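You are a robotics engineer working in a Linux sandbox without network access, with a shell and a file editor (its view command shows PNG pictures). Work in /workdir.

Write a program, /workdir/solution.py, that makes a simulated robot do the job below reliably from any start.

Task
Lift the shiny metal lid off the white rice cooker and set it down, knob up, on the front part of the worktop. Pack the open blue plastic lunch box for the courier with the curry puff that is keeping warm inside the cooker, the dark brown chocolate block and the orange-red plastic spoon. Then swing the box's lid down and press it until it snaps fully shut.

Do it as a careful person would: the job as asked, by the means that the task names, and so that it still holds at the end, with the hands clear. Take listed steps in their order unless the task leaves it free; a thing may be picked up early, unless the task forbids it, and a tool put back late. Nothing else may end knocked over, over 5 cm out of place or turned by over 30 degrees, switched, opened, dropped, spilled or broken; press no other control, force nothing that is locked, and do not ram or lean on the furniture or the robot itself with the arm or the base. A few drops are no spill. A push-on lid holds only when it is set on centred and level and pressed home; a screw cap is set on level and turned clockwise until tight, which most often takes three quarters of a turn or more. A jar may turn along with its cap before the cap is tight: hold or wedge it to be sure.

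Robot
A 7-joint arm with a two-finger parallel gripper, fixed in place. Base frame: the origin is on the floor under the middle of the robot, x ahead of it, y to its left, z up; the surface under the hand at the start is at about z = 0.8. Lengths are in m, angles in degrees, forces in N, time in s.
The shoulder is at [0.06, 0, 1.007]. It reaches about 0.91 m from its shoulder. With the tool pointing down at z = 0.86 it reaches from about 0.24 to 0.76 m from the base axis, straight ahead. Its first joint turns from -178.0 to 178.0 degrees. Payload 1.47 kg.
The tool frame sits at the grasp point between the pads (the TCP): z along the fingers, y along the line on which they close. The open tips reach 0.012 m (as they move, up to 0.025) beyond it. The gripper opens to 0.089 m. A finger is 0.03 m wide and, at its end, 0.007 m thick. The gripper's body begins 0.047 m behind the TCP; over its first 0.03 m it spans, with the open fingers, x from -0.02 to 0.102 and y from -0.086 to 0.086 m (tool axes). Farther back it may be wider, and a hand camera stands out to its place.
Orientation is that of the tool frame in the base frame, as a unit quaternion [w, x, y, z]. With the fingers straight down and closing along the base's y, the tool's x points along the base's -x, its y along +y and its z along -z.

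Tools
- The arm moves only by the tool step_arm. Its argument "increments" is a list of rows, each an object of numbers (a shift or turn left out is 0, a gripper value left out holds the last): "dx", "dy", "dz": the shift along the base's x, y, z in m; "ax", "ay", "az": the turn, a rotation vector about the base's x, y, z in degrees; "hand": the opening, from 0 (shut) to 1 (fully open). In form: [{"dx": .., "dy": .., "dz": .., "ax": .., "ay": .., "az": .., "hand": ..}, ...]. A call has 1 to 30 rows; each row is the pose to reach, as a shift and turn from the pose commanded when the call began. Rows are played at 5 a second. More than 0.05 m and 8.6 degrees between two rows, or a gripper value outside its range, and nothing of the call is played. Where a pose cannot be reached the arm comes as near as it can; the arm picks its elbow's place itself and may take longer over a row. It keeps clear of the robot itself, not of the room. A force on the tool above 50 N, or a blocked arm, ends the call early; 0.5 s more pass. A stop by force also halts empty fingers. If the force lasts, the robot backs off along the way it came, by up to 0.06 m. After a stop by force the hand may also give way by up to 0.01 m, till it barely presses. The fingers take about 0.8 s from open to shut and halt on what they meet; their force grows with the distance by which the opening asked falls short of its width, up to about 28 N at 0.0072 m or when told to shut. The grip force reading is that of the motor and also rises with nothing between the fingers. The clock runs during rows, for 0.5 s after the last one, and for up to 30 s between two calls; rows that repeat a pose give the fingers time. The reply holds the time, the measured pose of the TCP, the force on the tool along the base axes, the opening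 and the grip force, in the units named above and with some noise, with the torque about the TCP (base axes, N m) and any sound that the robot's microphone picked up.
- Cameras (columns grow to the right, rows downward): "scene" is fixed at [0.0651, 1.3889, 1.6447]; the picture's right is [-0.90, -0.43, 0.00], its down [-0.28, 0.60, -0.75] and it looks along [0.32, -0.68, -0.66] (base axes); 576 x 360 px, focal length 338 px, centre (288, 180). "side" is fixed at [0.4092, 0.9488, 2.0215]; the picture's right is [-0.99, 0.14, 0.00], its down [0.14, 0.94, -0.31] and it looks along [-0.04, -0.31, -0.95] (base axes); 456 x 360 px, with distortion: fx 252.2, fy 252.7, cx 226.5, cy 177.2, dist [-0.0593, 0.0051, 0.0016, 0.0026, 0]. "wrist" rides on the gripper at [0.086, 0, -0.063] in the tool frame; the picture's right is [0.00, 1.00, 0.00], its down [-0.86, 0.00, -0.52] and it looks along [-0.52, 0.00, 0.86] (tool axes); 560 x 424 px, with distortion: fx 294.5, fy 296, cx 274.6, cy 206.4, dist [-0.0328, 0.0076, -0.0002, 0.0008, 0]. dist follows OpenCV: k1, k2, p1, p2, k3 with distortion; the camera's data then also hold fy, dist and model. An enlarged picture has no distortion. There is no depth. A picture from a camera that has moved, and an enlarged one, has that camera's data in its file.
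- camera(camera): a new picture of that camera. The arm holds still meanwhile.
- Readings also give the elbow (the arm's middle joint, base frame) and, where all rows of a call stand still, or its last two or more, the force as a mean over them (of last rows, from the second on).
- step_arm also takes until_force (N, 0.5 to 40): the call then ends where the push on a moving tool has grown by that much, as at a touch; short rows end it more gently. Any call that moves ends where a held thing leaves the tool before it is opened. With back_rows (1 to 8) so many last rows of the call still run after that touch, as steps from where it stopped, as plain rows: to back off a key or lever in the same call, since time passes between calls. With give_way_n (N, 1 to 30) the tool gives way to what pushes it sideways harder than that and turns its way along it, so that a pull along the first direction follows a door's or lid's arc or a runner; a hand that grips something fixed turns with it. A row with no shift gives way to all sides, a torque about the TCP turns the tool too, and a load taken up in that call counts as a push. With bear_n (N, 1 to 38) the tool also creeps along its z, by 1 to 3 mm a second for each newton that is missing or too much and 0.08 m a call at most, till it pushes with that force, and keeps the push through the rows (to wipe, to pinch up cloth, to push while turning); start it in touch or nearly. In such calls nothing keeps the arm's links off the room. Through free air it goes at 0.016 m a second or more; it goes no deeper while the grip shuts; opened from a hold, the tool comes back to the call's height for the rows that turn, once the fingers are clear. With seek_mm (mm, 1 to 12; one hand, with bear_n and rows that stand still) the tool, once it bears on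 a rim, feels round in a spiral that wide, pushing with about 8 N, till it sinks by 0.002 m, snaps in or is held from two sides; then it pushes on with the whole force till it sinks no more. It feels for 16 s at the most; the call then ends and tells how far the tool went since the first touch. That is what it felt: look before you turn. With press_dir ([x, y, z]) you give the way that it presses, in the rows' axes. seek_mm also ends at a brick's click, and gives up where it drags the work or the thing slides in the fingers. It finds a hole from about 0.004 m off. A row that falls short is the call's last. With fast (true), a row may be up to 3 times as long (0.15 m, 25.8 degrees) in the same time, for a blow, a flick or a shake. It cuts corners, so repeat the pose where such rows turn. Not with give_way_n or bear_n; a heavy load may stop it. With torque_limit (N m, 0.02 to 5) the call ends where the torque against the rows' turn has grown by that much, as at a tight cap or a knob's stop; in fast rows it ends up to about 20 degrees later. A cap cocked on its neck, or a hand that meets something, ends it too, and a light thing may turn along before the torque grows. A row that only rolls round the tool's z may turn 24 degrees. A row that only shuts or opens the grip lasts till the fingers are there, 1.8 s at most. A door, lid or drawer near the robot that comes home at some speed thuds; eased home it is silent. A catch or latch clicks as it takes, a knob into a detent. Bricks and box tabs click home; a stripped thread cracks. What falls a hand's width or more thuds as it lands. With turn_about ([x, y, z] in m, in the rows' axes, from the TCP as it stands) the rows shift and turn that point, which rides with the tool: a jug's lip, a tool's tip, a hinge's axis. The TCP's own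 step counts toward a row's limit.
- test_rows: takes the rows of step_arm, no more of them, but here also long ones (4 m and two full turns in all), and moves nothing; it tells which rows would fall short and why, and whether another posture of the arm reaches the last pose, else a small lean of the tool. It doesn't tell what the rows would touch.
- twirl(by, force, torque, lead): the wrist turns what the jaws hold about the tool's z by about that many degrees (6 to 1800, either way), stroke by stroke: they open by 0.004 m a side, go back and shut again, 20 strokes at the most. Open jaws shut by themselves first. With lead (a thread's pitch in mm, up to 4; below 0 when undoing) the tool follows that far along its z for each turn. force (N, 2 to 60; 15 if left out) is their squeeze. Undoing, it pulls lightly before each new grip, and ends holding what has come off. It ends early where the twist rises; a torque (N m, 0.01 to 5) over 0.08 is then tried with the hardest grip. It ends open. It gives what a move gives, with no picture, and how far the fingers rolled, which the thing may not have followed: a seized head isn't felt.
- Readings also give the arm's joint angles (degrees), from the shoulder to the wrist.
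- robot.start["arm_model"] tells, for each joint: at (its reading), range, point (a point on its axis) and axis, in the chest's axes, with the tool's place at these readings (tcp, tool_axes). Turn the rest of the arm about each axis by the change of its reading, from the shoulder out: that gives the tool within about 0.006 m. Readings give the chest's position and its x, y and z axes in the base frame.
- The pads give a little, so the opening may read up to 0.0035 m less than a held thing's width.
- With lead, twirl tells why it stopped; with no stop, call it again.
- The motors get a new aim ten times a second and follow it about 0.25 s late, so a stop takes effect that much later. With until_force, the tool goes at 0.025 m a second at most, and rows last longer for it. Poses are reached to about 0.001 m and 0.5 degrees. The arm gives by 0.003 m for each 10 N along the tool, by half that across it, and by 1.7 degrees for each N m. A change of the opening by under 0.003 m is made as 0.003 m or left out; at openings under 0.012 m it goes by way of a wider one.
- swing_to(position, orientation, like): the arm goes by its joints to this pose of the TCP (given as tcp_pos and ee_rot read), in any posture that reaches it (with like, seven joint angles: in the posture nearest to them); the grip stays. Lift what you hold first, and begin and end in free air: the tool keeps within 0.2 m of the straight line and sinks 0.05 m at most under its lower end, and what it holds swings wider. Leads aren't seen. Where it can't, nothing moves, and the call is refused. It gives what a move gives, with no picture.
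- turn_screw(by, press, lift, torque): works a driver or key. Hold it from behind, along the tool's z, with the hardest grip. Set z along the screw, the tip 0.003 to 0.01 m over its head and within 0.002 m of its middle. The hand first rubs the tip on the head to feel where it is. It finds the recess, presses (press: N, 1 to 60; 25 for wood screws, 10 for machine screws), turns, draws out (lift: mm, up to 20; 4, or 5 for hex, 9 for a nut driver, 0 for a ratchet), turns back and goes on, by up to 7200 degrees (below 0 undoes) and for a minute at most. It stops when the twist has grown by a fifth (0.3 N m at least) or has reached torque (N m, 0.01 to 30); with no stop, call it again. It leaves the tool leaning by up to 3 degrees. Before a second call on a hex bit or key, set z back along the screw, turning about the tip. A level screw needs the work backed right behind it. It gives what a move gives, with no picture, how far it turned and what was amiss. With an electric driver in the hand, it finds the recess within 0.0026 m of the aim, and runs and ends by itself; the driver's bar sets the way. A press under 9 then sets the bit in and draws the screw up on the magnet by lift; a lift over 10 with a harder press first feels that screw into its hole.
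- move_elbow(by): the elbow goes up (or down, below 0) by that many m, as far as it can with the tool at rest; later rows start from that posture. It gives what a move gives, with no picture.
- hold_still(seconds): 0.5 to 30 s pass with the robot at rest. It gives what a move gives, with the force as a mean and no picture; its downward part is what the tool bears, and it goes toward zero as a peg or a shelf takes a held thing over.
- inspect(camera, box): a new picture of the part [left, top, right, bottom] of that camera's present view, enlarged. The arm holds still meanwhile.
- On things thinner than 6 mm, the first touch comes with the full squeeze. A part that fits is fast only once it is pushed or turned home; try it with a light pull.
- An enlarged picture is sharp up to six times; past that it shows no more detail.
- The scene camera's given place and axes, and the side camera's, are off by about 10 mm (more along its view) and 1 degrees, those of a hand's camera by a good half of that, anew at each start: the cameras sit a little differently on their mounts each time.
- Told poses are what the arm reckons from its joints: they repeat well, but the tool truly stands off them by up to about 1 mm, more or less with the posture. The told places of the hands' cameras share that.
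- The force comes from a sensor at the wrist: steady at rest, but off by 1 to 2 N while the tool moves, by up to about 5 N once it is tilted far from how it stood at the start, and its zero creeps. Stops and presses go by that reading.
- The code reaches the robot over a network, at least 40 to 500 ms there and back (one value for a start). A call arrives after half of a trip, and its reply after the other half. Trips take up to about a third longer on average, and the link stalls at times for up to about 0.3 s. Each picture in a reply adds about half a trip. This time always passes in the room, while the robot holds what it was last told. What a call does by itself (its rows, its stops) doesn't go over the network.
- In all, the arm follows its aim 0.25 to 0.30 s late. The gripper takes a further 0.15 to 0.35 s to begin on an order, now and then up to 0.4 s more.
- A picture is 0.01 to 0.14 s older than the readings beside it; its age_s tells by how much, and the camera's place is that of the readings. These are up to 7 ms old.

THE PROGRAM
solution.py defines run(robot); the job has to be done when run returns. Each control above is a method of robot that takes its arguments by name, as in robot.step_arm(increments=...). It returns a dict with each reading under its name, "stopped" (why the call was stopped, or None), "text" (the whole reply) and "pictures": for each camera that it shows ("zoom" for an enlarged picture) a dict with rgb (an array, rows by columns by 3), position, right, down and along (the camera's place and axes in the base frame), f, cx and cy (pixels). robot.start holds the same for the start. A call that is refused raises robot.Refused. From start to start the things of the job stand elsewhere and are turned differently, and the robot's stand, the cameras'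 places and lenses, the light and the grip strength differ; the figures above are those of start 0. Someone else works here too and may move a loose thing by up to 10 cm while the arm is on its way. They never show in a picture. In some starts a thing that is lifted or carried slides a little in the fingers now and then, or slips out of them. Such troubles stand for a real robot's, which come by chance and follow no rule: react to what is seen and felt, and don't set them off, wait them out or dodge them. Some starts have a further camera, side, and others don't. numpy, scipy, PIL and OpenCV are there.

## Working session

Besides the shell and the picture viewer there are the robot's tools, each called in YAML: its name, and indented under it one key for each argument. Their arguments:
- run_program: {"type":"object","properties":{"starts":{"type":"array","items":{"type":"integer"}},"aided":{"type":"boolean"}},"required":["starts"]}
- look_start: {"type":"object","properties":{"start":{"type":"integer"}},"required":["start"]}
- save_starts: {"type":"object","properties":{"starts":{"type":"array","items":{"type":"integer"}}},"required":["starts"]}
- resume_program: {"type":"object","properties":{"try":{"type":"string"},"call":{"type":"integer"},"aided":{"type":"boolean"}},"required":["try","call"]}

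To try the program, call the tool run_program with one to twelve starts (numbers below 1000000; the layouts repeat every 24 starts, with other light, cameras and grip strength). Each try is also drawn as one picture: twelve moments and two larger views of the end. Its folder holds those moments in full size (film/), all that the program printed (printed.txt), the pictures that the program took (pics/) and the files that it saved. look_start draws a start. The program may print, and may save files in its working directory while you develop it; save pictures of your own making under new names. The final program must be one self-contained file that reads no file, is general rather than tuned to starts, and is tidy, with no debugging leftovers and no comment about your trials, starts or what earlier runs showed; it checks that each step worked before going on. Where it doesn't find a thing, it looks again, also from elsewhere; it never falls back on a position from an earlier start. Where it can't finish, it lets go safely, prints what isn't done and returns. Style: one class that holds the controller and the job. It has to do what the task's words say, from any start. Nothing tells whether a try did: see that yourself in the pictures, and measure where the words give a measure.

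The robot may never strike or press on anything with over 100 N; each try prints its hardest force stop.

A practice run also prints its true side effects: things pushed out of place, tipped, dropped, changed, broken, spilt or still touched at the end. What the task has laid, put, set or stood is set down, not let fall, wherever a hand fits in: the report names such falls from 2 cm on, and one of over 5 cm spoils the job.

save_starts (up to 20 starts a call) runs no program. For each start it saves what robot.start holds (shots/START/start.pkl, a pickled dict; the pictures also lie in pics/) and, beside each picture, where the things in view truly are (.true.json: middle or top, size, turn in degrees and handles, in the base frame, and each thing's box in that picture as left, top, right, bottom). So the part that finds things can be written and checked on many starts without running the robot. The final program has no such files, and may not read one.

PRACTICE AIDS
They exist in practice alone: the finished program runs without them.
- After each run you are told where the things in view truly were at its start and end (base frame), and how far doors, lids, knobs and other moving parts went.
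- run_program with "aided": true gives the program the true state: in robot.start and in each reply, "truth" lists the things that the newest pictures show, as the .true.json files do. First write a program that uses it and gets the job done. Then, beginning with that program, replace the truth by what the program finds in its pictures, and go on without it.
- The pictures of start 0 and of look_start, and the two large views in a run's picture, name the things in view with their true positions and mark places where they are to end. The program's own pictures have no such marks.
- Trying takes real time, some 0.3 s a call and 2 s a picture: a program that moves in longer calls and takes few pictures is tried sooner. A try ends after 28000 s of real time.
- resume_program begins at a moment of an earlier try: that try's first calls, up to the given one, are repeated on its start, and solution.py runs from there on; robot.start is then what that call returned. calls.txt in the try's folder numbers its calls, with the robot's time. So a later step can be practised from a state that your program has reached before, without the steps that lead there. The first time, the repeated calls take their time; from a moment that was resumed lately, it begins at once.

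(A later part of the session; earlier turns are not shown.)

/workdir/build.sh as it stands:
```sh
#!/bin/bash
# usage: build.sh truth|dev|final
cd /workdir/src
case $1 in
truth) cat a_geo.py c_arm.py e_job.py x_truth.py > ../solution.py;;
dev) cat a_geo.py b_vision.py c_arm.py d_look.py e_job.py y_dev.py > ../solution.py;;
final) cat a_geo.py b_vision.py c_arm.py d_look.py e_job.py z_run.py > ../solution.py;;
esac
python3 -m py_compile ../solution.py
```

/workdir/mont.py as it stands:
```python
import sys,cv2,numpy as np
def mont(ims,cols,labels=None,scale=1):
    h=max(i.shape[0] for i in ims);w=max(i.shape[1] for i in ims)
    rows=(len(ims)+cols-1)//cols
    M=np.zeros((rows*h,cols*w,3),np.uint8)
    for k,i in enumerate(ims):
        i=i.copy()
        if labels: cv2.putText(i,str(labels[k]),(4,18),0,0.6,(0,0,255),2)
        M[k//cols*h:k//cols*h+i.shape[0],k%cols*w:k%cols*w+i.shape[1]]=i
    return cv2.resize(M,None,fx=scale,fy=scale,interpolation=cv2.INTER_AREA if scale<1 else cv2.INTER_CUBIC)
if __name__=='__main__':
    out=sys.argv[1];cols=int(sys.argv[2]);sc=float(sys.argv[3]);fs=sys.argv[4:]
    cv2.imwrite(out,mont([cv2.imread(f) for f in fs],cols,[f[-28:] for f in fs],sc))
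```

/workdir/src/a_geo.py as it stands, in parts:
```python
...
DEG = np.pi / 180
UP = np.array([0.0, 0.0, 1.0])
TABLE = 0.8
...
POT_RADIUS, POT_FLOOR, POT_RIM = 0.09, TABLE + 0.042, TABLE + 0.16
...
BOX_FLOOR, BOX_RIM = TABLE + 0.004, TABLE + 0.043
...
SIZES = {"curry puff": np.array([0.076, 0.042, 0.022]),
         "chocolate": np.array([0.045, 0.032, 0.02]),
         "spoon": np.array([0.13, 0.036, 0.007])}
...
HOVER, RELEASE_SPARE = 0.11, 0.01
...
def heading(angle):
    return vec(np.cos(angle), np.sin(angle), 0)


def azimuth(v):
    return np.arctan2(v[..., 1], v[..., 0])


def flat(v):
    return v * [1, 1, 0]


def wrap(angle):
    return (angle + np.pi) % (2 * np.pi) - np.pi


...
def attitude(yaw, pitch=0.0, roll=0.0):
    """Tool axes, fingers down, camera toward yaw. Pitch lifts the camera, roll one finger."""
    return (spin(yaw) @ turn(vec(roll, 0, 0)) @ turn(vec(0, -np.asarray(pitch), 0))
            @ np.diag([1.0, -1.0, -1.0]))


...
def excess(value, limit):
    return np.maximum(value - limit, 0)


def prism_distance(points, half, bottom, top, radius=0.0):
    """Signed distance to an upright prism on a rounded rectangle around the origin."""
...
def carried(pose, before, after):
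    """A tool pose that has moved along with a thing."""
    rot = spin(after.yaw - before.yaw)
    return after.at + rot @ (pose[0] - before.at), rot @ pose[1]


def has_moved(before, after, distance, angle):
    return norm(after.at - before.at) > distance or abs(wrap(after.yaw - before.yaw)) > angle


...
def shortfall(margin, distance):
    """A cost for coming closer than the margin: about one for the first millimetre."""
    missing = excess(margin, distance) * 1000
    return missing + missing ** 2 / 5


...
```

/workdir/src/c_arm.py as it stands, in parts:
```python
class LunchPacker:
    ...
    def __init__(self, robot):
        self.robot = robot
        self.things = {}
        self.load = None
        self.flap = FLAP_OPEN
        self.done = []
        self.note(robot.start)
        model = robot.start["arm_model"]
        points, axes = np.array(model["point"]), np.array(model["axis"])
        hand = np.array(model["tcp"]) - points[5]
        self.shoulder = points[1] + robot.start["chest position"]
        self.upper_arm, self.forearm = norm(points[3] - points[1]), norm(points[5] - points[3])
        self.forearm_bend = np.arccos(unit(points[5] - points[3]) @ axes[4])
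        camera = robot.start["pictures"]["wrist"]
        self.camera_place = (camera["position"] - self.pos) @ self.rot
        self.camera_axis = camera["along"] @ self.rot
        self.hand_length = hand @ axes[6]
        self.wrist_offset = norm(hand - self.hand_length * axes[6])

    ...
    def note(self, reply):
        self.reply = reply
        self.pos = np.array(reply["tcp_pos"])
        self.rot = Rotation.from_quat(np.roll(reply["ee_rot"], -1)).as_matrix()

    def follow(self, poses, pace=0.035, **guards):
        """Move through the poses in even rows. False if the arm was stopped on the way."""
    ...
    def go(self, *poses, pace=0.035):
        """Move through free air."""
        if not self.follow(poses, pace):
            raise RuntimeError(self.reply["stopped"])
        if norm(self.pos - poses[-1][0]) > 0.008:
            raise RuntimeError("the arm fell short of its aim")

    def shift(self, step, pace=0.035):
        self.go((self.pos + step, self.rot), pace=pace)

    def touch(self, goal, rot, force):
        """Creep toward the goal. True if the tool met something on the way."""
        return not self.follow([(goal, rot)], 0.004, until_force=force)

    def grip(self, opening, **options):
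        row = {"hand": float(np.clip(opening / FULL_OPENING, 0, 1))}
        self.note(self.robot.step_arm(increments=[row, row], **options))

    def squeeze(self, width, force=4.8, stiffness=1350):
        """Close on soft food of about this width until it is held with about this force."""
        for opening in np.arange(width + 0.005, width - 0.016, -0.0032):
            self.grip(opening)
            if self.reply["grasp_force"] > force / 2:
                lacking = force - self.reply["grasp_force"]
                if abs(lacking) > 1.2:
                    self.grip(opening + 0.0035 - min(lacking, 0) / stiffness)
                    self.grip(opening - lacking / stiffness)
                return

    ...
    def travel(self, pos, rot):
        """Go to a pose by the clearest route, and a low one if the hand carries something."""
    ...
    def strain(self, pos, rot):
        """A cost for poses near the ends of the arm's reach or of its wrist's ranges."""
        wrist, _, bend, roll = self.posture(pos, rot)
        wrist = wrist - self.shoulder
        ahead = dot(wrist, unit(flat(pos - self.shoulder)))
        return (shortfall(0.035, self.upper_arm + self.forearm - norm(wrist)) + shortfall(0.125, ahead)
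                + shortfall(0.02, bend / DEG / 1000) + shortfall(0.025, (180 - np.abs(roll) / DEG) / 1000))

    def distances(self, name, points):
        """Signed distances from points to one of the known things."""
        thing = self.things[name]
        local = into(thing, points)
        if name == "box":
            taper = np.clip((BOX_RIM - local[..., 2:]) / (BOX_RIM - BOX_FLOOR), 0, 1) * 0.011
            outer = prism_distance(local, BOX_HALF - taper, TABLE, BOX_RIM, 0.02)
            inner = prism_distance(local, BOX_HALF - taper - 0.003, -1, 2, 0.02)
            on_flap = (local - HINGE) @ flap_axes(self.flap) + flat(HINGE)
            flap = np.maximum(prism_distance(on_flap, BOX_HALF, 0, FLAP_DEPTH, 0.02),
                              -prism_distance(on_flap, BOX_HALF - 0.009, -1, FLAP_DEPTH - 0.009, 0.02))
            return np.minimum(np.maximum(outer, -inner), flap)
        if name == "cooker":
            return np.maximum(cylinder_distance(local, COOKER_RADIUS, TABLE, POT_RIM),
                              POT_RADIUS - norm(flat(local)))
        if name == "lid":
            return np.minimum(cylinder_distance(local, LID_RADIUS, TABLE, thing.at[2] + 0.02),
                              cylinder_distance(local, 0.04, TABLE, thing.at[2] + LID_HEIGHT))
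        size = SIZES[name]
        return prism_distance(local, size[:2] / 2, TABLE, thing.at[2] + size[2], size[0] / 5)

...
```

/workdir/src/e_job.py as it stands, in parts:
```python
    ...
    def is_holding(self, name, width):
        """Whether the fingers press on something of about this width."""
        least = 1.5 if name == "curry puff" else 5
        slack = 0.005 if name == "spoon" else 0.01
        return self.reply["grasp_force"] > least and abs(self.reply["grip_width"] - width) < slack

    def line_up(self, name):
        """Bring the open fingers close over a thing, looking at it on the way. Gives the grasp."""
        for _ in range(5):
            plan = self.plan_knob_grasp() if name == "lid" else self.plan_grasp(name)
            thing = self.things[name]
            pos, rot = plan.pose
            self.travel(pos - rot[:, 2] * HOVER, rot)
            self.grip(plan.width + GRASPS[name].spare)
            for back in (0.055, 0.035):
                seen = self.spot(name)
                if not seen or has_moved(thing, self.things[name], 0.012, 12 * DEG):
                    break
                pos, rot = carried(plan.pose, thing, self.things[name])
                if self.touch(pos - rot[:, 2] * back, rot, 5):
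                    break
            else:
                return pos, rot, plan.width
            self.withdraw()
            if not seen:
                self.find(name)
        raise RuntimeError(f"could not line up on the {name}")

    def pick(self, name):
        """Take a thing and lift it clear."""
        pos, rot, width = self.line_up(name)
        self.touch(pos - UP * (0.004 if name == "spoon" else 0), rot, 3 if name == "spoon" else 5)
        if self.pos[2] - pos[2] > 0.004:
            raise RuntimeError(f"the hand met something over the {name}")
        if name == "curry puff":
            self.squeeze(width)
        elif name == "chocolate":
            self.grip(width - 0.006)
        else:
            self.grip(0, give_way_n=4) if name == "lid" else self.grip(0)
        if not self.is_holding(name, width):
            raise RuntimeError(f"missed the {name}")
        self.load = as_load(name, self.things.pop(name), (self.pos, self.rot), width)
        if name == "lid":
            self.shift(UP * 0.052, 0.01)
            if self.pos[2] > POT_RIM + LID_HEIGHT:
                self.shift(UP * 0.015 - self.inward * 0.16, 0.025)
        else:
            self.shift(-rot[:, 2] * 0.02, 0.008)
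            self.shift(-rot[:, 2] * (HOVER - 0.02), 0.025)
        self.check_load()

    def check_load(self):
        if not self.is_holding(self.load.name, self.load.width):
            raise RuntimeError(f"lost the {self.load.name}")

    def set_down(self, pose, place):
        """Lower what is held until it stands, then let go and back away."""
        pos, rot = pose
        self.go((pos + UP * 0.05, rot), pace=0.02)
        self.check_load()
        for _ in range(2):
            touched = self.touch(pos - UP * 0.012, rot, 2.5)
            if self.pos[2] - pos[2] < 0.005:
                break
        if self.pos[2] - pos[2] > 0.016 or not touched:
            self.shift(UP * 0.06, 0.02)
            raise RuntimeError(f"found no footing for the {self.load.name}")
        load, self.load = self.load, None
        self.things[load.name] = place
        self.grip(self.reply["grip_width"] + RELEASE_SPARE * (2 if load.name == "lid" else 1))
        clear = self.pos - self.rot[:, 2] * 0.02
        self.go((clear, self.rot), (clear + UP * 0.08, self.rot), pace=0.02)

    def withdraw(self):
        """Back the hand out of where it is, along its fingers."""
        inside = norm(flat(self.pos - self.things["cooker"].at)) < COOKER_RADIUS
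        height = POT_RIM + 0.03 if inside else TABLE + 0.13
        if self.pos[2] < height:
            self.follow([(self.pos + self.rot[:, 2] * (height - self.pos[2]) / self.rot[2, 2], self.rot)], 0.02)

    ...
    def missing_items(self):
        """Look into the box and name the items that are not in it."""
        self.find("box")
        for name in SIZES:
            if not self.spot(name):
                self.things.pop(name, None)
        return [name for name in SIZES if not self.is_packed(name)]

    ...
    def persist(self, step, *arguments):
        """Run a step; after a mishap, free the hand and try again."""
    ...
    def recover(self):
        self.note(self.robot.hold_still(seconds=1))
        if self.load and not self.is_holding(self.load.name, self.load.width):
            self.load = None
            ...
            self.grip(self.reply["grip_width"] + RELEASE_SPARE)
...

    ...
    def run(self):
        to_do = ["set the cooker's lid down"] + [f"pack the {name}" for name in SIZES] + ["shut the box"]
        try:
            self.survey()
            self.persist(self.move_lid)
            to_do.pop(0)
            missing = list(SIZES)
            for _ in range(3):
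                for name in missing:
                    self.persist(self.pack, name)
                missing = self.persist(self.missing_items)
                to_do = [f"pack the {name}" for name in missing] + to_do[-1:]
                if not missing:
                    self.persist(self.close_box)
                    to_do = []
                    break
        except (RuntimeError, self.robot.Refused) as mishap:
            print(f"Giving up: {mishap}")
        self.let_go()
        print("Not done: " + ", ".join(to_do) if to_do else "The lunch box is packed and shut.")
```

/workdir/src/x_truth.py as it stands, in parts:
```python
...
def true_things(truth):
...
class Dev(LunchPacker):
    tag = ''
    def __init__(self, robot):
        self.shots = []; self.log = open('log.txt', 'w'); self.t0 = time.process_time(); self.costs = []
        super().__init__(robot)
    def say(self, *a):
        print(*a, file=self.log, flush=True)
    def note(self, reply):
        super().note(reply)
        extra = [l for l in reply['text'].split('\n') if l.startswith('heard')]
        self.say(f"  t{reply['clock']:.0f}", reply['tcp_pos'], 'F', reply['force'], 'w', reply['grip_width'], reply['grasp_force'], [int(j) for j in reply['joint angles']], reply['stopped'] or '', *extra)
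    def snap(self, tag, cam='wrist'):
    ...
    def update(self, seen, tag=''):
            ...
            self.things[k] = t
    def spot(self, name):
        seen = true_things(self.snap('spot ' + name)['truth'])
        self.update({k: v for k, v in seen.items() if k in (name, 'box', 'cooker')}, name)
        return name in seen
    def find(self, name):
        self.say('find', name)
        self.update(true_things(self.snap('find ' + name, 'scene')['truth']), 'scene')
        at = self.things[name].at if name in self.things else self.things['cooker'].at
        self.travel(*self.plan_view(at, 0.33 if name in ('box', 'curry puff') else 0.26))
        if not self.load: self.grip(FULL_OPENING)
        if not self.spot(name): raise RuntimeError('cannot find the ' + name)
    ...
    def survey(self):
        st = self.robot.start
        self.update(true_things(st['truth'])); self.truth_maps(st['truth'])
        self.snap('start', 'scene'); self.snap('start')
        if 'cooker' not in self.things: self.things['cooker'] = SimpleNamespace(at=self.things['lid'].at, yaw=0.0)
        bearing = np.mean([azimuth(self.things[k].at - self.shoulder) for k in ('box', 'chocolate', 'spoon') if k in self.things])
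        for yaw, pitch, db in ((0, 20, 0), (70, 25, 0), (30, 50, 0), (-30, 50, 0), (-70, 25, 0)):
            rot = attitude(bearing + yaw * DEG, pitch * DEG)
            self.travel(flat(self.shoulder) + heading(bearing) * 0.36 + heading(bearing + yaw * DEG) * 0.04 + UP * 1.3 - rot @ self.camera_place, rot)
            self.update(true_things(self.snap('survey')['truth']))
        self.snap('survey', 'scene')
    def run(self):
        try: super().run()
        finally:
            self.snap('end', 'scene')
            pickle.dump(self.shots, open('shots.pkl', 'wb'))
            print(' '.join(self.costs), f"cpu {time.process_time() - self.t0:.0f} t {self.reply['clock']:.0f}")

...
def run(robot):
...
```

```bash
cd /workdir; cut -c1-190 runs/013_start0/log.txt | sed -n '1,112p'
```

```text
  t0 [0.3555, 0.3984, 1.1379] F [0.0, 0.0, 0.0] w 0.0887 0.1 [53, 5, 0, 82, 0, 92, -126] 
SEEN  lid [0.69  0.295 0.954] 0 0 was None
SEEN  box [0.315 0.314 0.8  ] -126  was None
SEEN  chocolate [0.273 0.489 0.8  ] -83 0 was None
SEEN  spoon [0.311 0.701 0.8  ] -48 0 was None
SEEN  cooker [0.69  0.295 0.838] 0 0 was None
  t5 [0.2169, 0.3026, 1.2122] F [0.1, -0.2, 0.1] w 0.0887 0.1 [42, -38, 10, 115, 10, 82, -9] 
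  t8 [0.2334, 0.3104, 1.2071] F [-0.1, -0.1, 0.2] w 0.0887 0.0 [60, -23, -12, 104, 20, 95, -80] 
  t12 [0.2242, 0.3514, 1.1945] F [-0.1, -0.3, 0.0] w 0.0887 0.0 [53, -45, -1, 136, 36, 53, -54] 
  t15 [0.2532, 0.3385, 1.1935] F [-0.4, -0.6, -0.3] w 0.0887 0.1 [17, -60, 34, 138, 22, 46, 9] 
  t17 [0.2531, 0.3376, 1.1937] F [0.0, -0.4, -0.3] w 0.0887 0.0 [54, -47, 12, 138, -22, 46, 43] 
  t20 [0.2143, 0.3213, 1.2077] F [-0.3, -0.3, 0.0] w 0.0887 0.1 [40, -27, 27, 104, -11, 92, 72] 
  t21 [0.2141, 0.3218, 1.2074] F [-0.3, -0.2, -0.2] w 0.0887 0.1 [56, -24, 17, 104, -17, 94, 78] 
find lid
  t26 [0.6314, 0.2796, 1.1269] F [-0.1, -0.1, 0.1] w 0.0887 0.0 [31, 18, -4, 73, -2, 69, 9] 
  t27 [0.6312, 0.2797, 1.1269] F [-0.1, -0.2, 0.1] w 0.0887 0.1 [31, 18, -4, 73, -2, 69, 9] 
PLAN plan_lid_spot cost 10.0 [0.453 0.493 0.856] r 0.63 yaw,lean [  0.  -0. -20.] 0.4s
PLAN plan_lid_spot cost 12.4 [0.456 0.489 0.857] r 0.63 yaw,lean [ 45.  24. -24.] 0.3s
PLAN plan_lid_spot cost 10.3 [0.455 0.495 0.854] r 0.63 yaw,lean [-0. -0. -6.] 0.3s
PLAN plan_knob_grasp cost 17.5 [0.684 0.297 1.011] r 0.69 yaw,lean [-45. -24. -24.] 1.0s
  t31 [0.626, 0.3182, 1.1021] F [-0.4, -0.3, 0.1] w 0.0887 0.0 [49, 19, -15, 79, -25, 63, 64] 
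  t33 [0.626, 0.3181, 1.1022] F [-0.3, -0.3, 0.1] w 0.0708 0.0 [49, 19, -15, 79, -25, 63, 64] 
  t36 [0.6558, 0.307, 1.0565] F [-0.4, -0.2, 0.1] w 0.0708 0.1 [47, 23, -15, 82, -25, 56, 64] 
  t38 [0.6663, 0.3041, 1.0407] F [-0.3, -0.1, 0.0] w 0.0708 0.1 [45, 25, -15, 82, -24, 54, 64] 
  t41 [0.684, 0.2971, 1.0105] F [-0.2, -0.3, 0.2] w 0.0708 0.1 [44, 28, -15, 82, -24, 50, 64] 
  t43 [0.6839, 0.2971, 1.0107] F [-0.3, 0.0, 0.2] w 0.0351 27.2 [44, 28, -15, 82, -24, 50, 64] 
  t45 [0.6837, 0.2974, 1.0624] F [-0.2, -0.1, -1.5] w 0.0351 28.1 [43, 27, -15, 75, -23, 57, 60] 
  t47 [0.5243, 0.2974, 1.0781] F [-0.2, -0.2, -1.5] w 0.0351 28.1 [54, 0, -11, 106, -34, 60, 77] 
PLAN plan_lid_spot cost 12.4 [0.449 0.494 0.857] r 0.63 yaw,lean [-45. -24. -24.] 0.3s
  t51 [0.4483, 0.4936, 0.9663] F [-0.3, -0.3, -1.6] w 0.0351 27.9 [61, 17, -2, 103, -38, 43, 77] 
  t52 [0.4484, 0.4942, 0.906] F [-0.5, -0.2, -1.4] w 0.0351 28.3 [64, 22, -7, 106, -41, 36, 82] 
  t56 [0.4489, 0.4949, 0.8564] F [-0.2, -0.5, 0.1] w 0.0351 27.9 [64, 27, -8, 107, -45, 31, 88] stopped in row 15: the force on the tool changed by as much as was asked; the commanded pose n
  t58 [0.4489, 0.4949, 0.8563] F [-0.2, -0.4, 0.2] w 0.0551 0.0 [64, 27, -8, 107, -45, 31, 88] 
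  t60 [0.437, 0.4935, 0.953] F [-0.1, -0.4, 0.0] w 0.0551 0.0 [64, 17, -5, 105, -39, 42, 79] 
find lid
  t63 [0.4195, 0.4466, 0.9723] F [-0.1, -0.1, 0.2] w 0.0551 0.1 [45, 6, 6, 114, 0, 39, -1] 
  t64 [0.4192, 0.4475, 0.9734] F [-0.1, -0.3, 0.1] w 0.0887 0.0 [45, 7, 6, 114, 0, 39, -1] 
find curry puff
  t68 [0.6314, 0.282, 1.0808] F [-0.2, -0.2, -0.1] w 0.0887 0.0 [32, 17, -6, 82, -2, 62, 11] 
  t69 [0.6313, 0.2821, 1.0809] F [-0.3, -0.2, -0.1] w 0.0887 0.0 [32, 17, -6, 82, -2, 62, 11] 
SEEN curry puff curry puff [0.69  0.286 0.842] -180 0 was None
PLAN plan_grasp curry puff cost 21.6 [0.69  0.288 0.873] r 0.69 yaw,lean [-28. -10. -10.] 2.5s
  t74 [0.6656, 0.2979, 0.9796] F [0.1, -0.3, 0.2] w 0.0887 0.0 [36, 35, -9, 69, -6, 66, 34] 
  t75 [0.6656, 0.2979, 0.9797] F [0.0, -0.3, 0.0] w 0.058 0.0 [36, 35, -9, 69, -6, 66, 34] 
  t79 [0.6779, 0.2933, 0.9259] F [0.0, -0.2, 0.3] w 0.058 0.0 [36, 38, -11, 72, -3, 60, 33] 
  t81 [0.6823, 0.2915, 0.9067] F [-0.1, -0.1, 0.1] w 0.058 0.0 [35, 40, -11, 73, -3, 57, 32] 
  t84 [0.6905, 0.2872, 0.8722] F [-0.1, -0.2, 0.3] w 0.058 0.1 [35, 43, -11, 74, -3, 54, 32] 
  t85 [0.6905, 0.2872, 0.8724] F [0.0, -0.3, 0.2] w 0.0467 0.0 [35, 43, -11, 74, -3, 54, 32] 
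  t86 [0.6905, 0.2873, 0.8724] F [-0.1, -0.2, 0.4] w 0.0444 0.7 [35, 43, -11, 74, -3, 54, 32] 
  t88 [0.6905, 0.2873, 0.8726] F [-0.1, -0.2, 0.2] w 0.0429 4.4 [35, 43, -11, 74, -3, 54, 32] 
  t90 [0.6863, 0.2888, 0.8923] F [0.0, -0.1, -0.3] w 0.0423 3.1 [35, 41, -11, 73, -3, 56, 32] 
  t91 [0.6659, 0.2969, 0.9793] F [-0.1, -0.2, -0.1] w 0.0415 2.5 [36, 35, -11, 69, -4, 66, 33] 
PLAN plan_packing curry puff cost 0.6 [0.325 0.355 0.835] r 0.44 yaw,lean [ -1.  -4. -13.] 1.9s
  t98 [0.3243, 0.3546, 0.9672] F [0.0, -0.3, -0.3] w 0.0415 2.2 [53, -13, 1, 135, -6, 45, 7] 
  t100 [0.3254, 0.3549, 0.9452] F [0.0, -0.2, -0.3] w 0.0415 2.5 [53, -12, 2, 138, -7, 41, 7] 
  t101 [0.324, 0.3545, 0.8847] F [-0.2, 0.0, -0.2] w 0.0415 2.1 [51, -6, 2, 142, -8, 30, 9] 
  t105 [0.3251, 0.3556, 0.8362] F [-0.1, -0.4, -0.3] w 0.042 2.8 [50, 1, 3, 144, -12, 21, 13] stopped in row 14: the force on the tool changed by as much as was asked; the commanded pose now
  t106 [0.3251, 0.3556, 0.8362] F [0.0, -0.2, 0.1] w 0.0516 0.0 [50, 1, 3, 144, -12, 21, 13] 
  t108 [0.3212, 0.3528, 0.9364] F [0.0, -0.1, 0.2] w 0.0516 0.0 [51, -12, 3, 139, -6, 40, 7] 
PLAN plan_grasp chocolate cost 6.4 [0.273 0.489 0.828] r 0.53 yaw,lean [-149.   -0.    0.] 4.7s
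  t118 [0.2762, 0.4831, 0.9371] F [-0.1, 0.0, 0.3] w 0.0516 0.0 [55, 12, 11, 106, -3, 60, 145] 
  t119 [0.273, 0.489, 0.9373] F [0.0, -0.1, 0.2] w 0.0516 0.0 [56, 13, 11, 105, -2, 61, 151] 
  t121 [0.273, 0.4889, 0.9373] F [-0.1, 0.0, 0.3] w 0.0545 0.0 [56, 13, 11, 105, -2, 61, 151] 
  t124 [0.273, 0.4888, 0.883] F [0.0, 0.0, 0.4] w 0.0545 0.1 [56, 17, 11, 108, -4, 54, 152] 
  t127 [0.2728, 0.4892, 0.8628] F [-0.1, 0.1, 0.4] w 0.0545 0.0 [56, 19, 11, 110, -4, 50, 152] 
  t129 [0.273, 0.4884, 0.8272] F [-0.1, -0.1, 0.3] w 0.0545 0.0 [56, 22, 10, 112, -5, 45, 153] 
  t131 [0.2727, 0.489, 0.8277] F [-0.2, -0.1, 0.5] w 0.0299 12.9 [56, 22, 10, 112, -5, 45, 153] 
  t132 [0.2726, 0.4892, 0.8479] F [-0.1, -0.1, -0.1] w 0.0299 12.9 [56, 20, 10, 111, -5, 48, 153] 
  t134 [0.2727, 0.4888, 0.9377] F [0.0, 0.1, -0.1] w 0.0299 13.3 [56, 13, 11, 105, -3, 61, 151] 
PLAN plan_packing chocolate cost 0.0 [0.269 0.285 0.832] r 0.35 yaw,lean [-80.   0.  -0.] 1.9s
  t140 [0.2695, 0.2853, 0.9412] F [0.0, 0.1, -0.1] w 0.0299 13.3 [52, -20, 0, 142, 0, 58, 79] 
  t141 [0.2692, 0.2847, 0.882] F [-0.2, 0.0, 0.0] w 0.0299 12.8 [52, -15, 1, 148, 0, 47, 79] 
  t144 [0.2691, 0.2849, 0.8407] F [0.0, -0.1, 0.5] w 0.0299 13.3 [51, -10, 2, 151, 0, 38, 79] stopped in row 12: the force on the tool changed by as much as was asked; the commanded pose now
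  t145 [0.2692, 0.285, 0.8407] F [-0.1, 0.1, 0.5] w 0.0299 13.2 [51, -10, 2, 151, 0, 38, 79] stopped in row 2: the force on the tool changed by as much as was asked; the commanded pose now l
  t147 [0.2693, 0.2851, 0.8407] F [-0.3, 0.0, 0.4] w 0.0391 0.1 [51, -10, 2, 150, 0, 38, 78] 
  t149 [0.2693, 0.2843, 0.9413] F [-0.1, 0.1, 0.2] w 0.0391 0.1 [50, -21, 2, 142, 1, 58, 78] 
PLAN plan_grasp spoon cost 13.6 [0.313 0.696 0.83 ] r 0.74 yaw,lean [ 56.  20. -15.] 2.5s
  t156 [0.3374, 0.6574, 0.9295] F [-0.1, -0.2, 0.1] w 0.0391 0.0 [51, 43, 14, 67, 14, 58, -70] 
  t158 [0.3379, 0.6571, 0.9292] F [0.0, -0.1, 0.2] w 0.0391 0.2 [52, 43, 14, 67, 13, 57, -70] 
  t159 [0.3379, 0.6571, 0.9292] F [0.0, -0.2, 0.3] w 0.0284 0.0 [52, 43, 14, 67, 13, 57, -70] 
  t163 [0.325, 0.6762, 0.8797] F [-0.2, -0.2, 0.4] w 0.0284 0.1 [54, 48, 14, 66, 12, 53, -70] 
  t165 [0.3212, 0.6843, 0.8612] F [-0.1, -0.3, 0.3] w 0.0284 0.0 [54, 51, 14, 65, 12, 52, -70] 
  t168 [0.3131, 0.6948, 0.8299] F [-0.2, -0.4, 1.0] w 0.0284 0.1 [56, 55, 14, 63, 12, 49, -69] stopped in row 11: the force on the tool changed by as much as was asked; the commanded pose no
  t169 [0.3131, 0.6948, 0.83] F [0.0, 0.1, 0.8] w 0.0099 28.2 [56, 55, 14, 63, 12, 49, -69] 
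  t171 [0.3177, 0.6874, 0.8478] F [-0.2, -0.1, 0.0] w 0.0099 28.2 [55, 52, 15, 65, 12, 50, -70] 
  t172 [0.3384, 0.6554, 0.9297] F [-0.1, -0.1, 0.3] w 0.0099 28.0 [50, 43, 16, 67, 12, 58, -70] 
PLAN plan_packing spoon cost 30.2 [0.299 0.288 0.834] r 0.37 yaw,lean [-36. -16. -20.] 2.1s
  t179 [0.2995, 0.2886, 0.9431] F [-0.3, -0.3, 0.0] w 0.0099 27.4 [46, -29, 10, 154, -20, 37, 57] 
  t181 [0.2983, 0.2882, 0.8836] F [-0.4, -0.2, 0.0] w 0.0099 27.7 [41, -21, 14, 159, -26, 25, 63] 
  t183 [0.2992, 0.2884, 0.8537] F [-0.2, -0.3, 0.2] w 0.0099 27.5 [35, -16, 18, 160, -34, 20, 71] stopped in row 10: the force on the tool changed by as much as was asked; the commanded pose
  t184 [0.2995, 0.2888, 0.8536] F [0.0, -0.3, 0.8] w 0.0099 27.4 [35, -16, 18, 160, -34, 20, 71] stopped in row 2: the force on the tool changed by as much as was asked; the commanded pose n
  t186 [0.2984, 0.2885, 0.9147] F [-0.3, -0.2, -0.2] w 0.0099 28.0 [43, -26, 13, 157, -22, 32, 59] 
  t187 [0.2984, 0.2883, 0.9142] F [-0.3, -0.2, -0.2] w 0.0099 28.0 [43, -26, 13, 157, -22, 32, 59] 
  t188 [0.2918, 0.287, 0.9295] F [-0.3, -0.3, -0.2] w 0.0099 27.8 [45, -29, 12, 156, -20, 35, 57] 
PLAN plan_packing spoon cost 30.2 [0.299 0.288 0.834] r 0.37 yaw,lean [-36. -16. -20.] 2.1s
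  t192 [0.2991, 0.288, 0.9444] F [-0.2, -0.3, 0.0] w 0.0099 28.3 [45, -29, 11, 154, -19, 37, 55] 
  t193 [0.2986, 0.2882, 0.8835] F [-0.2, -0.3, 0.1] w 0.0099 28.0 [39, -22, 16, 159, -26, 24, 63] 
  t196 [0.2995, 0.2886, 0.8536] F [-0.2, -0.4, -0.1] w 0.0099 27.5 [33, -16, 20, 160, -33, 19, 70] stopped in row 10: the force on the tool changed by as much as was asked; the commanded pos
  t197 [0.2992, 0.2889, 0.8535] F [-0.6, -0.6, 1.2] w 0.0099 28.4 [33, -16, 20, 160, -33, 19, 70] stopped in row 2: the force on the tool changed by as much as was asked; the commanded pose 
  t198 [0.2991, 0.289, 0.9137] F [-0.2, -0.4, -0.2] w 0.0099 28.2 [42, -26, 14, 157, -20, 31, 58] 
  t200 [0.2991, 0.289, 0.9135] F [-0.3, -0.4, -0.2] w 0.0099 27.3 [42, -26, 14, 157, -20, 31, 58] 
  t201 [0.2916, 0.2871, 0.9301] F [-0.1, -0.3, -0.3] w 0.0099 28.0 [44, -29, 13, 157, -18, 35, 56] 
PLAN plan_packing spoon cost 30.2 [0.299 0.288 0.834] r 0.37 yaw,lean [-36. -16. -20.] 3.2s
  t206 [0.2994, 0.2879, 0.9439] F [-0.3, -0.4, -0.1] w 0.0099 27.8 [44, -29, 13, 154, -18, 37, 54] 
  t207 [0.2992, 0.288, 0.8838] F [-0.3, -0.3, 0.0] w 0.0099 28.3 [38, -22, 18, 159, -25, 25, 63] 
  t210 [0.2989, 0.2886, 0.8538] F [-0.4, -0.6, 0.9] w 0.0099 28.2 [31, -17, 22, 160, -33, 18, 70] stopped in row 10: the force on the tool changed by as much as was asked; the commanded pose
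  t211 [0.2992, 0.2892, 0.8539] F [0.2, -0.3, 0.9] w 0.0099 28.4 [31, -16, 22, 160, -33, 18, 70] stopped in row 2: the force on the tool changed by as much as was asked; the commanded pose n
  t212 [0.2984, 0.2882, 0.9134] F [-0.4, -0.3, -0.1] w 0.0099 28.2 [41, -26, 15, 158, -20, 30, 57] 
  t214 [0.2984, 0.2882, 0.9132] F [-0.2, -0.3, -0.1] w 0.0099 27.8 [41, -26, 15, 158, -20, 30, 57] 
  t215 [0.2914, 0.287, 0.9307] F [-0.4, -0.4, 0.0] w 0.0099 28.0 [43, -30, 15, 157, -17, 34, 56] 
PLAN plan_packing spoon cost 30.2 [0.299 0.288 0.834] r 0.37 yaw,lean [-36. -16. -20.] 3.0s
  t219 [0.299, 0.2882, 0.9442] F [-0.4, -0.3, -0.1] w 0.0099 28.4 [43, -29, 14, 154, -17, 38, 54] 
```

View /workdir/runs/013_start0/film.png

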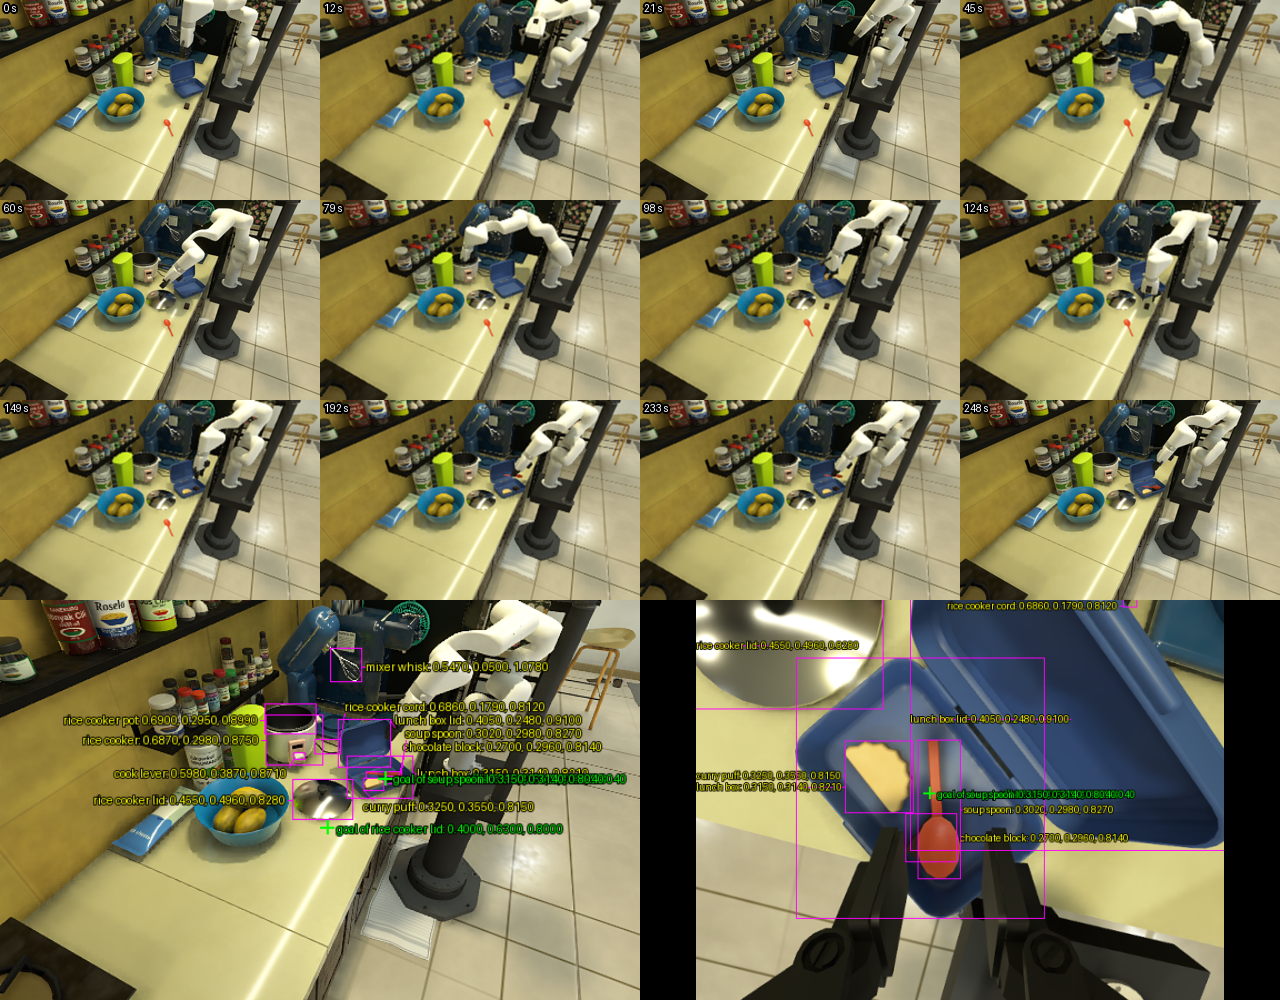

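```bash
cd /workdir; cat > sh.py <<'E'
import sys,pickle,cv2,glob
from mont import mont
def load(run):
    d=glob.glob(f'runs/{run}*')[0] if not run.startswith('runs') else run
    S=pickle.load(open(d+'/shots.pkl','rb'))
    for s in S: s['pic']['rgb']=cv2.imdecode(s['pic']['rgb'],1)
    return S
if __name__=='__main__':
    S=load(sys.argv[1])
    if len(sys.argv)==2:
        for i,s in enumerate(S): print(i,s['tag'],s['cam'],round(s['clock']),end='; ')
    else:
        I=[int(i) for i in sys.argv[4:]]
        cv2.imwrite('v/a.png',mont([S[i]['pic']['rgb'][...,::-1] for i in I],int(sys.argv[2]),[f"{i} {S[i]['tag']}" for i in I],float(sys.argv[3])))
E
python3 sh.py 013; python3 - <<'E'
import sys; sys.path.insert(0,'/workdir')
import os; os.chdir('/workdir')
from sh import load
for i,s in enumerate(load('013')):
    for t in s['truth']:
        if t['name']=='chocolate block' and i>17: print(i,t['centre'],t['yaw'],t['tilt'])
E
python3 sh.py 013 4 0.8 2 3 4 5 6 9 10 13 15 16 18 19 21 22 23 24
```

```text
0 start scene 0; 1 start wrist 0; 2 survey wrist 5; 3 survey wrist 8; 4 survey wrist 12; 5 survey wrist 17; 6 survey wrist 21; 7 survey scene 21; 8 find lid scene 21; 9 spot lid wrist 27; 10 spot lid wrist 33; 11 spot lid wrist 36; 12 find lid scene 60; 13 spot lid wrist 64; 14 find curry puff scene 64; 15 spot curry puff wrist 69; 16 spot curry puff wrist 75; 17 spot curry puff wrist 79; 18 spot box wrist 100; 19 spot chocolate wrist 121; 20 spot chocolate wrist 124; 21 spot box wrist 140; 22 spot spoon wrist 159; 23 spot spoon wrist 163; 24 spot box wrist 179; 25 spot box wrist 192; 26 spot box wrist 206; 27 spot box wrist 219; 28 spot box wrist 234; 29 end scene 248; 18 [0.273, 0.489, 0.81] -83.0 0
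19 [0.273, 0.489, 0.81] -83.0 0
20 [0.273, 0.489, 0.81] -83.0 0
21 [0.269, 0.285, 0.914] -26.0 0
22 [0.269, 0.285, 0.814] -26.0 0
23 [0.269, 0.285, 0.814] -26.0 0
24 [0.269, 0.285, 0.814] -26.0 0
25 [0.269, 0.285, 0.814] -26.0 0
26 [0.269, 0.286, 0.814] -26.0 0
27 [0.27, 0.286, 0.814] -26.0 0
28 [0.271, 0.287, 0.814] -26.0 0
29 [0.27, 0.296, 0.814] -23.0 0
```

View /workdir/v/a.png

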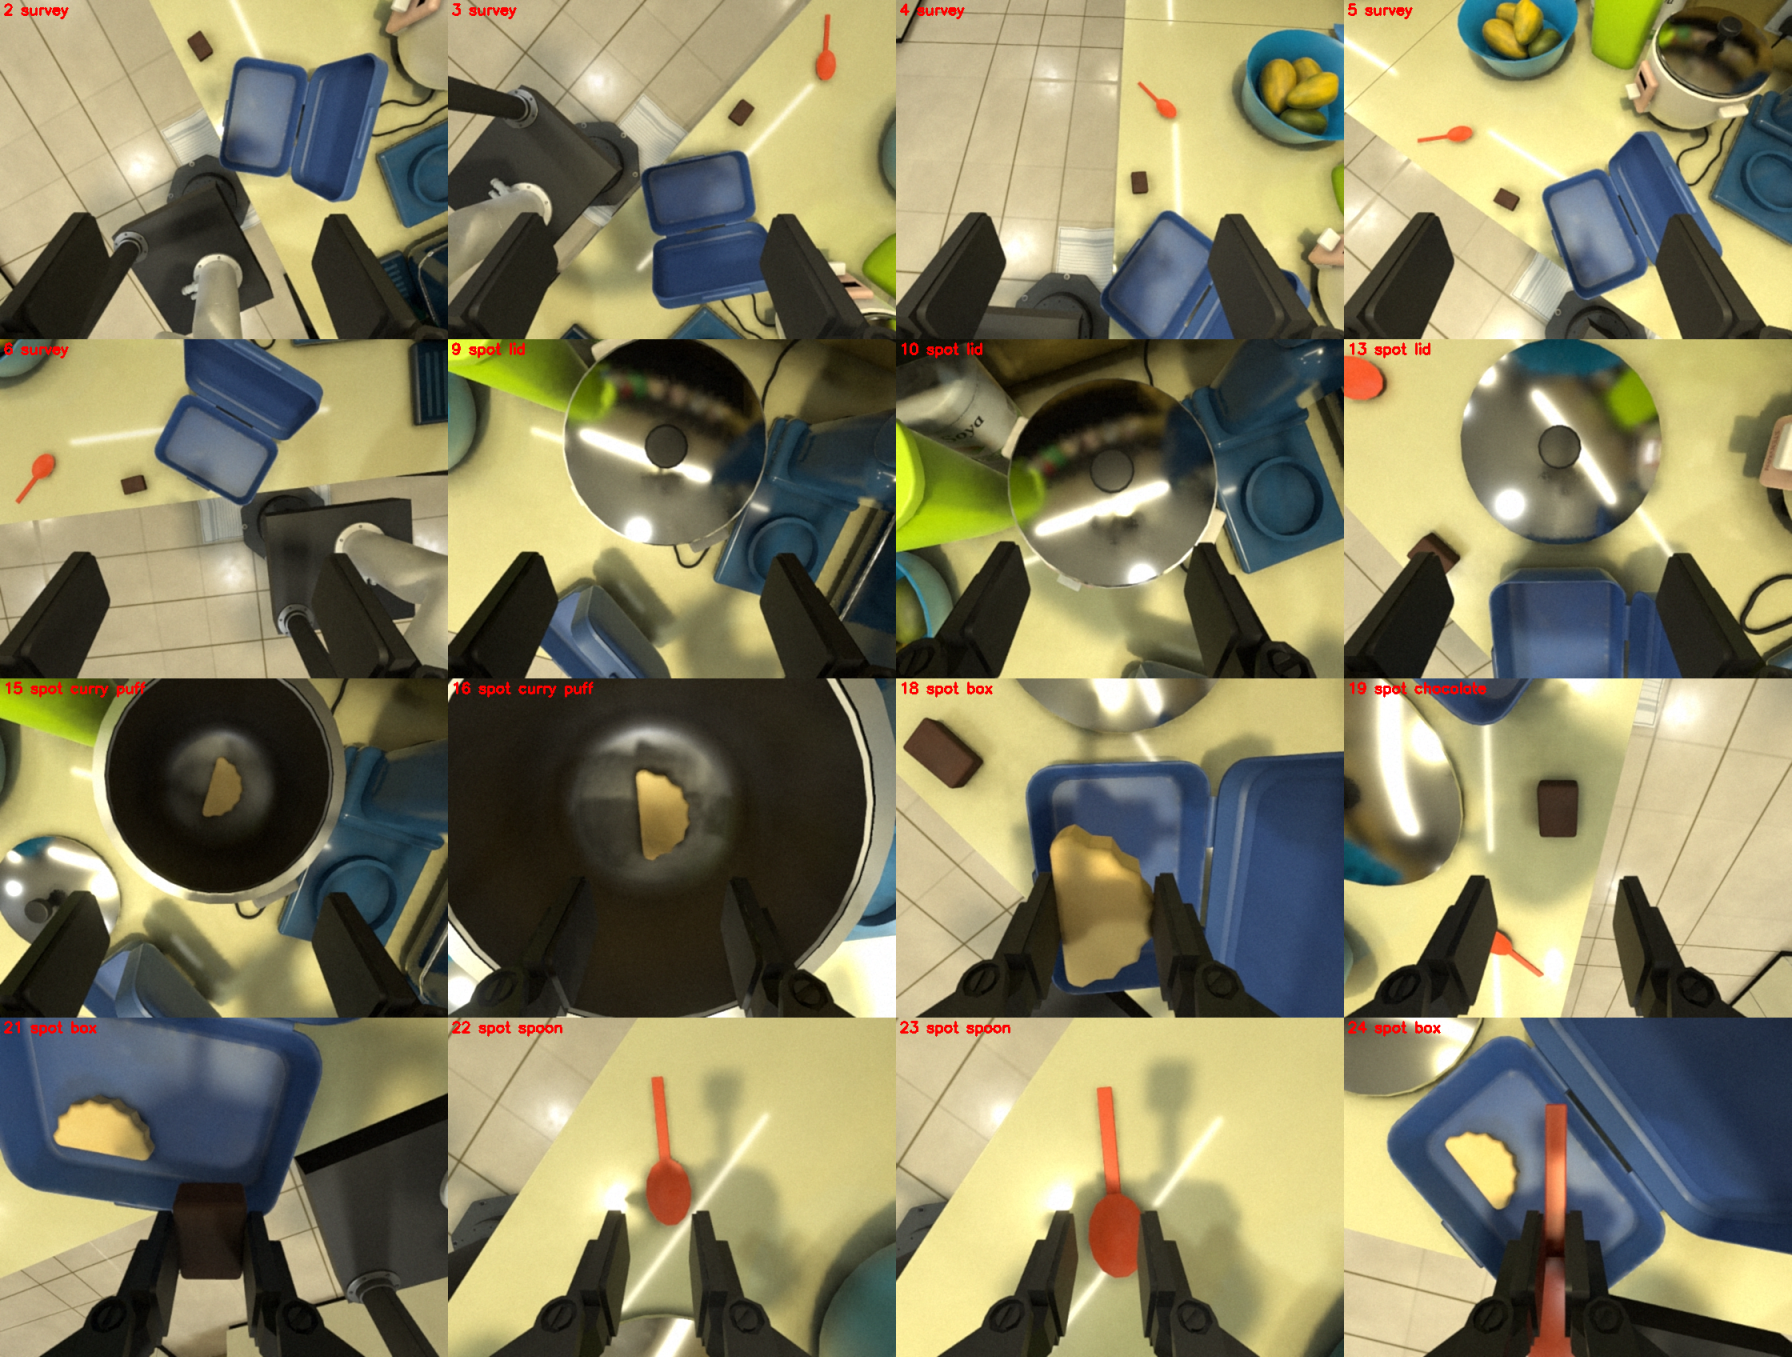

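```bash
cd /workdir; python3 - <<'E'
s=open('src/c_arm.py').read()
s=s.replace("prism_distance(local, size[:2] / 2, TABLE, thing.at[2] + size[2], size[0] / 5)","prism_distance(local, size[:2] / 2, 0, thing.at[2] + size[2], size[1] / 3)")
s=s.replace("BOX_HALF - taper, TABLE, BOX_RIM","BOX_HALF - taper, 0, BOX_RIM").replace("COOKER_RADIUS, TABLE, POT_RIM","COOKER_RADIUS, 0, POT_RIM").replace("LID_RADIUS, TABLE, thing","LID_RADIUS, 0, thing").replace("0.04, TABLE, thing","0.04, 0, thing")
s=s.replace("""                + shortfall(0.02, bend / DEG / 1000) + shortfall(0.025, (180 - np.abs(roll) / DEG) / 1000))""","""                + excess(22, bend / DEG) ** 2 / 20 + excess(np.abs(roll) / DEG, 152) ** 2 / 2)""")
s=s.replace('''        self.note(self.robot.step_arm(increments=[row, row], **options))
''','''        self.note(self.robot.step_arm(increments=[row, row], **options))
        self.opening = opening
''')
s=s.replace("        self.done = []\n","        self.opening = robot.start[\"grip_width\"]\n")
s=s.replace("np.arange(width + 0.005, width - 0.016, -0.0032)","np.arange(width + 0.0034, width - 0.016, -0.0032)")
open('src/c_arm.py','w').write(s)

s=open('src/e_job.py').read()
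a=s.index("            for back in (0.055, 0.035):"); b=s.index("            self.withdraw()\n            if not seen")
s=s[:a]+'''            for close in (False, True):
                seen = self.spot(name)
                if not seen or has_moved(thing, self.things[name], 0.012, 12 * DEG):
                    break
                pos, rot = carried(plan.pose, thing, self.things[name])
                if close:
                    return pos, rot, plan.width
                self.go((pos - rot[:, 2] * 0.056, rot), pace=0.015)
'''+s[b:]
s=s.replace('''        self.touch(pos - UP * (0.004 if name == "spoon" else 0), rot, 3 if name == "spoon" else 5)
''','''        end = pos - UP * (0.004 if name == "spoon" else 0)
        self.follow([(pos - rot[:, 2] * 0.04, rot), (end, rot)], 0.005, until_force=3.5)
''')
s=s.replace('''            self.shift(-rot[:, 2] * 0.02, 0.008)
''','''            self.shift(-rot[:, 2] * 0.012, 0.006)
            self.check_load()
            if name == "curry puff" and self.reply["grasp_force"] < 2.9:
                self.grip(self.opening - 0.0031)
''').replace("(HOVER - 0.02), 0.025)","(HOVER - 0.012), 0.02)")
s=s.replace('least = 1.5 if name','least = 1 if name')
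s=s.replace("if self.pos[2] - pos[2] > 0.016 or not touched:","if self.pos[2] - pos[2] > 0.024 or not touched:")
s=s.replace("""        self.go((pos + UP * 0.05, rot), pace=0.02)
        self.check_load()""","""        self.go((pos + UP * 0.045, rot), pace=0.02)
        self.check_load()""")
s=s.replace('''                for name in missing:
                    self.persist(self.pack, name)
''','''                for name in missing:
                    self.persist(self.pack, name)
                    to_do.remove(f"pack the {name}")
''')
open('src/e_job.py','w').write(s)
s=open('src/c_arm.py').read()
s=s.replace("self.follow([(goal, rot)], 0.004, until_force=force)","self.follow([(goal, rot)], 0.005, until_force=force)")
open('src/c_arm.py','w').write(s)

s=open('src/x_truth.py').read()
a=s.index("        for yaw, pitch, db in"); b=s.index("        self.snap('survey', 'scene')")
s=s[:a]+'''        eye = flat(self.shoulder) + heading(bearing) * 0.4 + UP * 1.3
        items = np.mean([self.things[k].at for k in ('chocolate', 'spoon') if k in self.things], axis=0)
        for target in (None, items, self.things['cooker'].at, 'box'):
            if target is None: rot = attitude(bearing, 26 * DEG)
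            elif isinstance(target, str):
                rot = attitude(bearing - 80 * DEG, 30 * DEG)
            else:
                d = target - eye; yaw = bearing + np.clip(wrap(azimuth(d) - bearing), -70 * DEG, 70 * DEG)
                rot = attitude(yaw, np.clip(np.arctan2(d @ heading(yaw), -d[2]) + 22 * DEG, 20 * DEG, 54 * DEG))
            self.travel(eye - rot @ self.camera_place, rot)
            self.update(true_things(self.snap('survey')['truth']))
'''+s[b:]
s=s.replace("self.snap('start', 'scene'); self.snap('start')\n","pass\n").replace("        self.snap('survey', 'scene')\n","")
s=s.replace("            self.snap('end', 'scene')\n","")
s=s.replace("        self.update(true_things(self.snap('find ' + name, 'scene')['truth']), 'scene')\n","        if name not in self.things or self.failed: self.update(true_things(self.snap('find ' + name, 'scene')['truth']), 'scene')\n        self.failed = False\n")
s=s.replace("    tag = ''\n","    failed = False\n    def recover(self):\n        self.say('RECOVER'); self.failed = True; super().recover()\n")
s=s.replace("        return name in seen\n","        self.failed |= name not in seen\n        return name in seen\n")
s=s.replace("reply['stopped'] or ''","(reply['stopped'] or '').replace('the force on the tool changed by as much as was asked', 'touch').split('; the commanded')[0]")
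open('src/x_truth.py','w').write(s)
s=open('src/e_job.py').read()
s=s.replace('''        for name in SIZES:
            if not self.spot(name):
                self.things.pop(name, None)
''','''        for name in SIZES:
            if not self.spot(name, again=True):
                self.things.pop(name, None)
''')
open('src/e_job.py','w').write(s)
s=open('src/x_truth.py').read()
s=s.replace("""    def spot(self, name):
        seen = true_things(self.snap('spot ' + name)['truth'])""","""    def spot(self, name, again=False):
        seen = true_things(self.shots[-1]['truth'] if again else self.snap('spot ' + name)['truth'])""")
open('src/x_truth.py','w').write(s)
E
./build.sh truth; unset LID; (python3 fake.py 0 15 > v/1.txt &  python3 fake.py 23 10 > v/2.txt; wait); cat v/1.txt v/2.txt
```

```text
0 kn=18 li=12 [0.46 0.5 ]34 grcu=22 pacu=1 grch=6 pach=0 grsp=14 pasp=8 sw=0 26
15 kn=25 li=19 [0.35 0.54]34 grcu=22 pacu=1 grch=10 pach=0 grsp=50 pasp=9 sw=0 26
23 kn=12 li=8 [0.35 0.39]34 grcu=24 pacu=2 grch=7 pach=0 grsp=4 pasp=9 sw=0 25
10 kn=33 li=29 [0.4  0.58]34 grcu=16 pacu=0 grch=6 pach=0 grsp=8 pasp=0 sw=8 24
```

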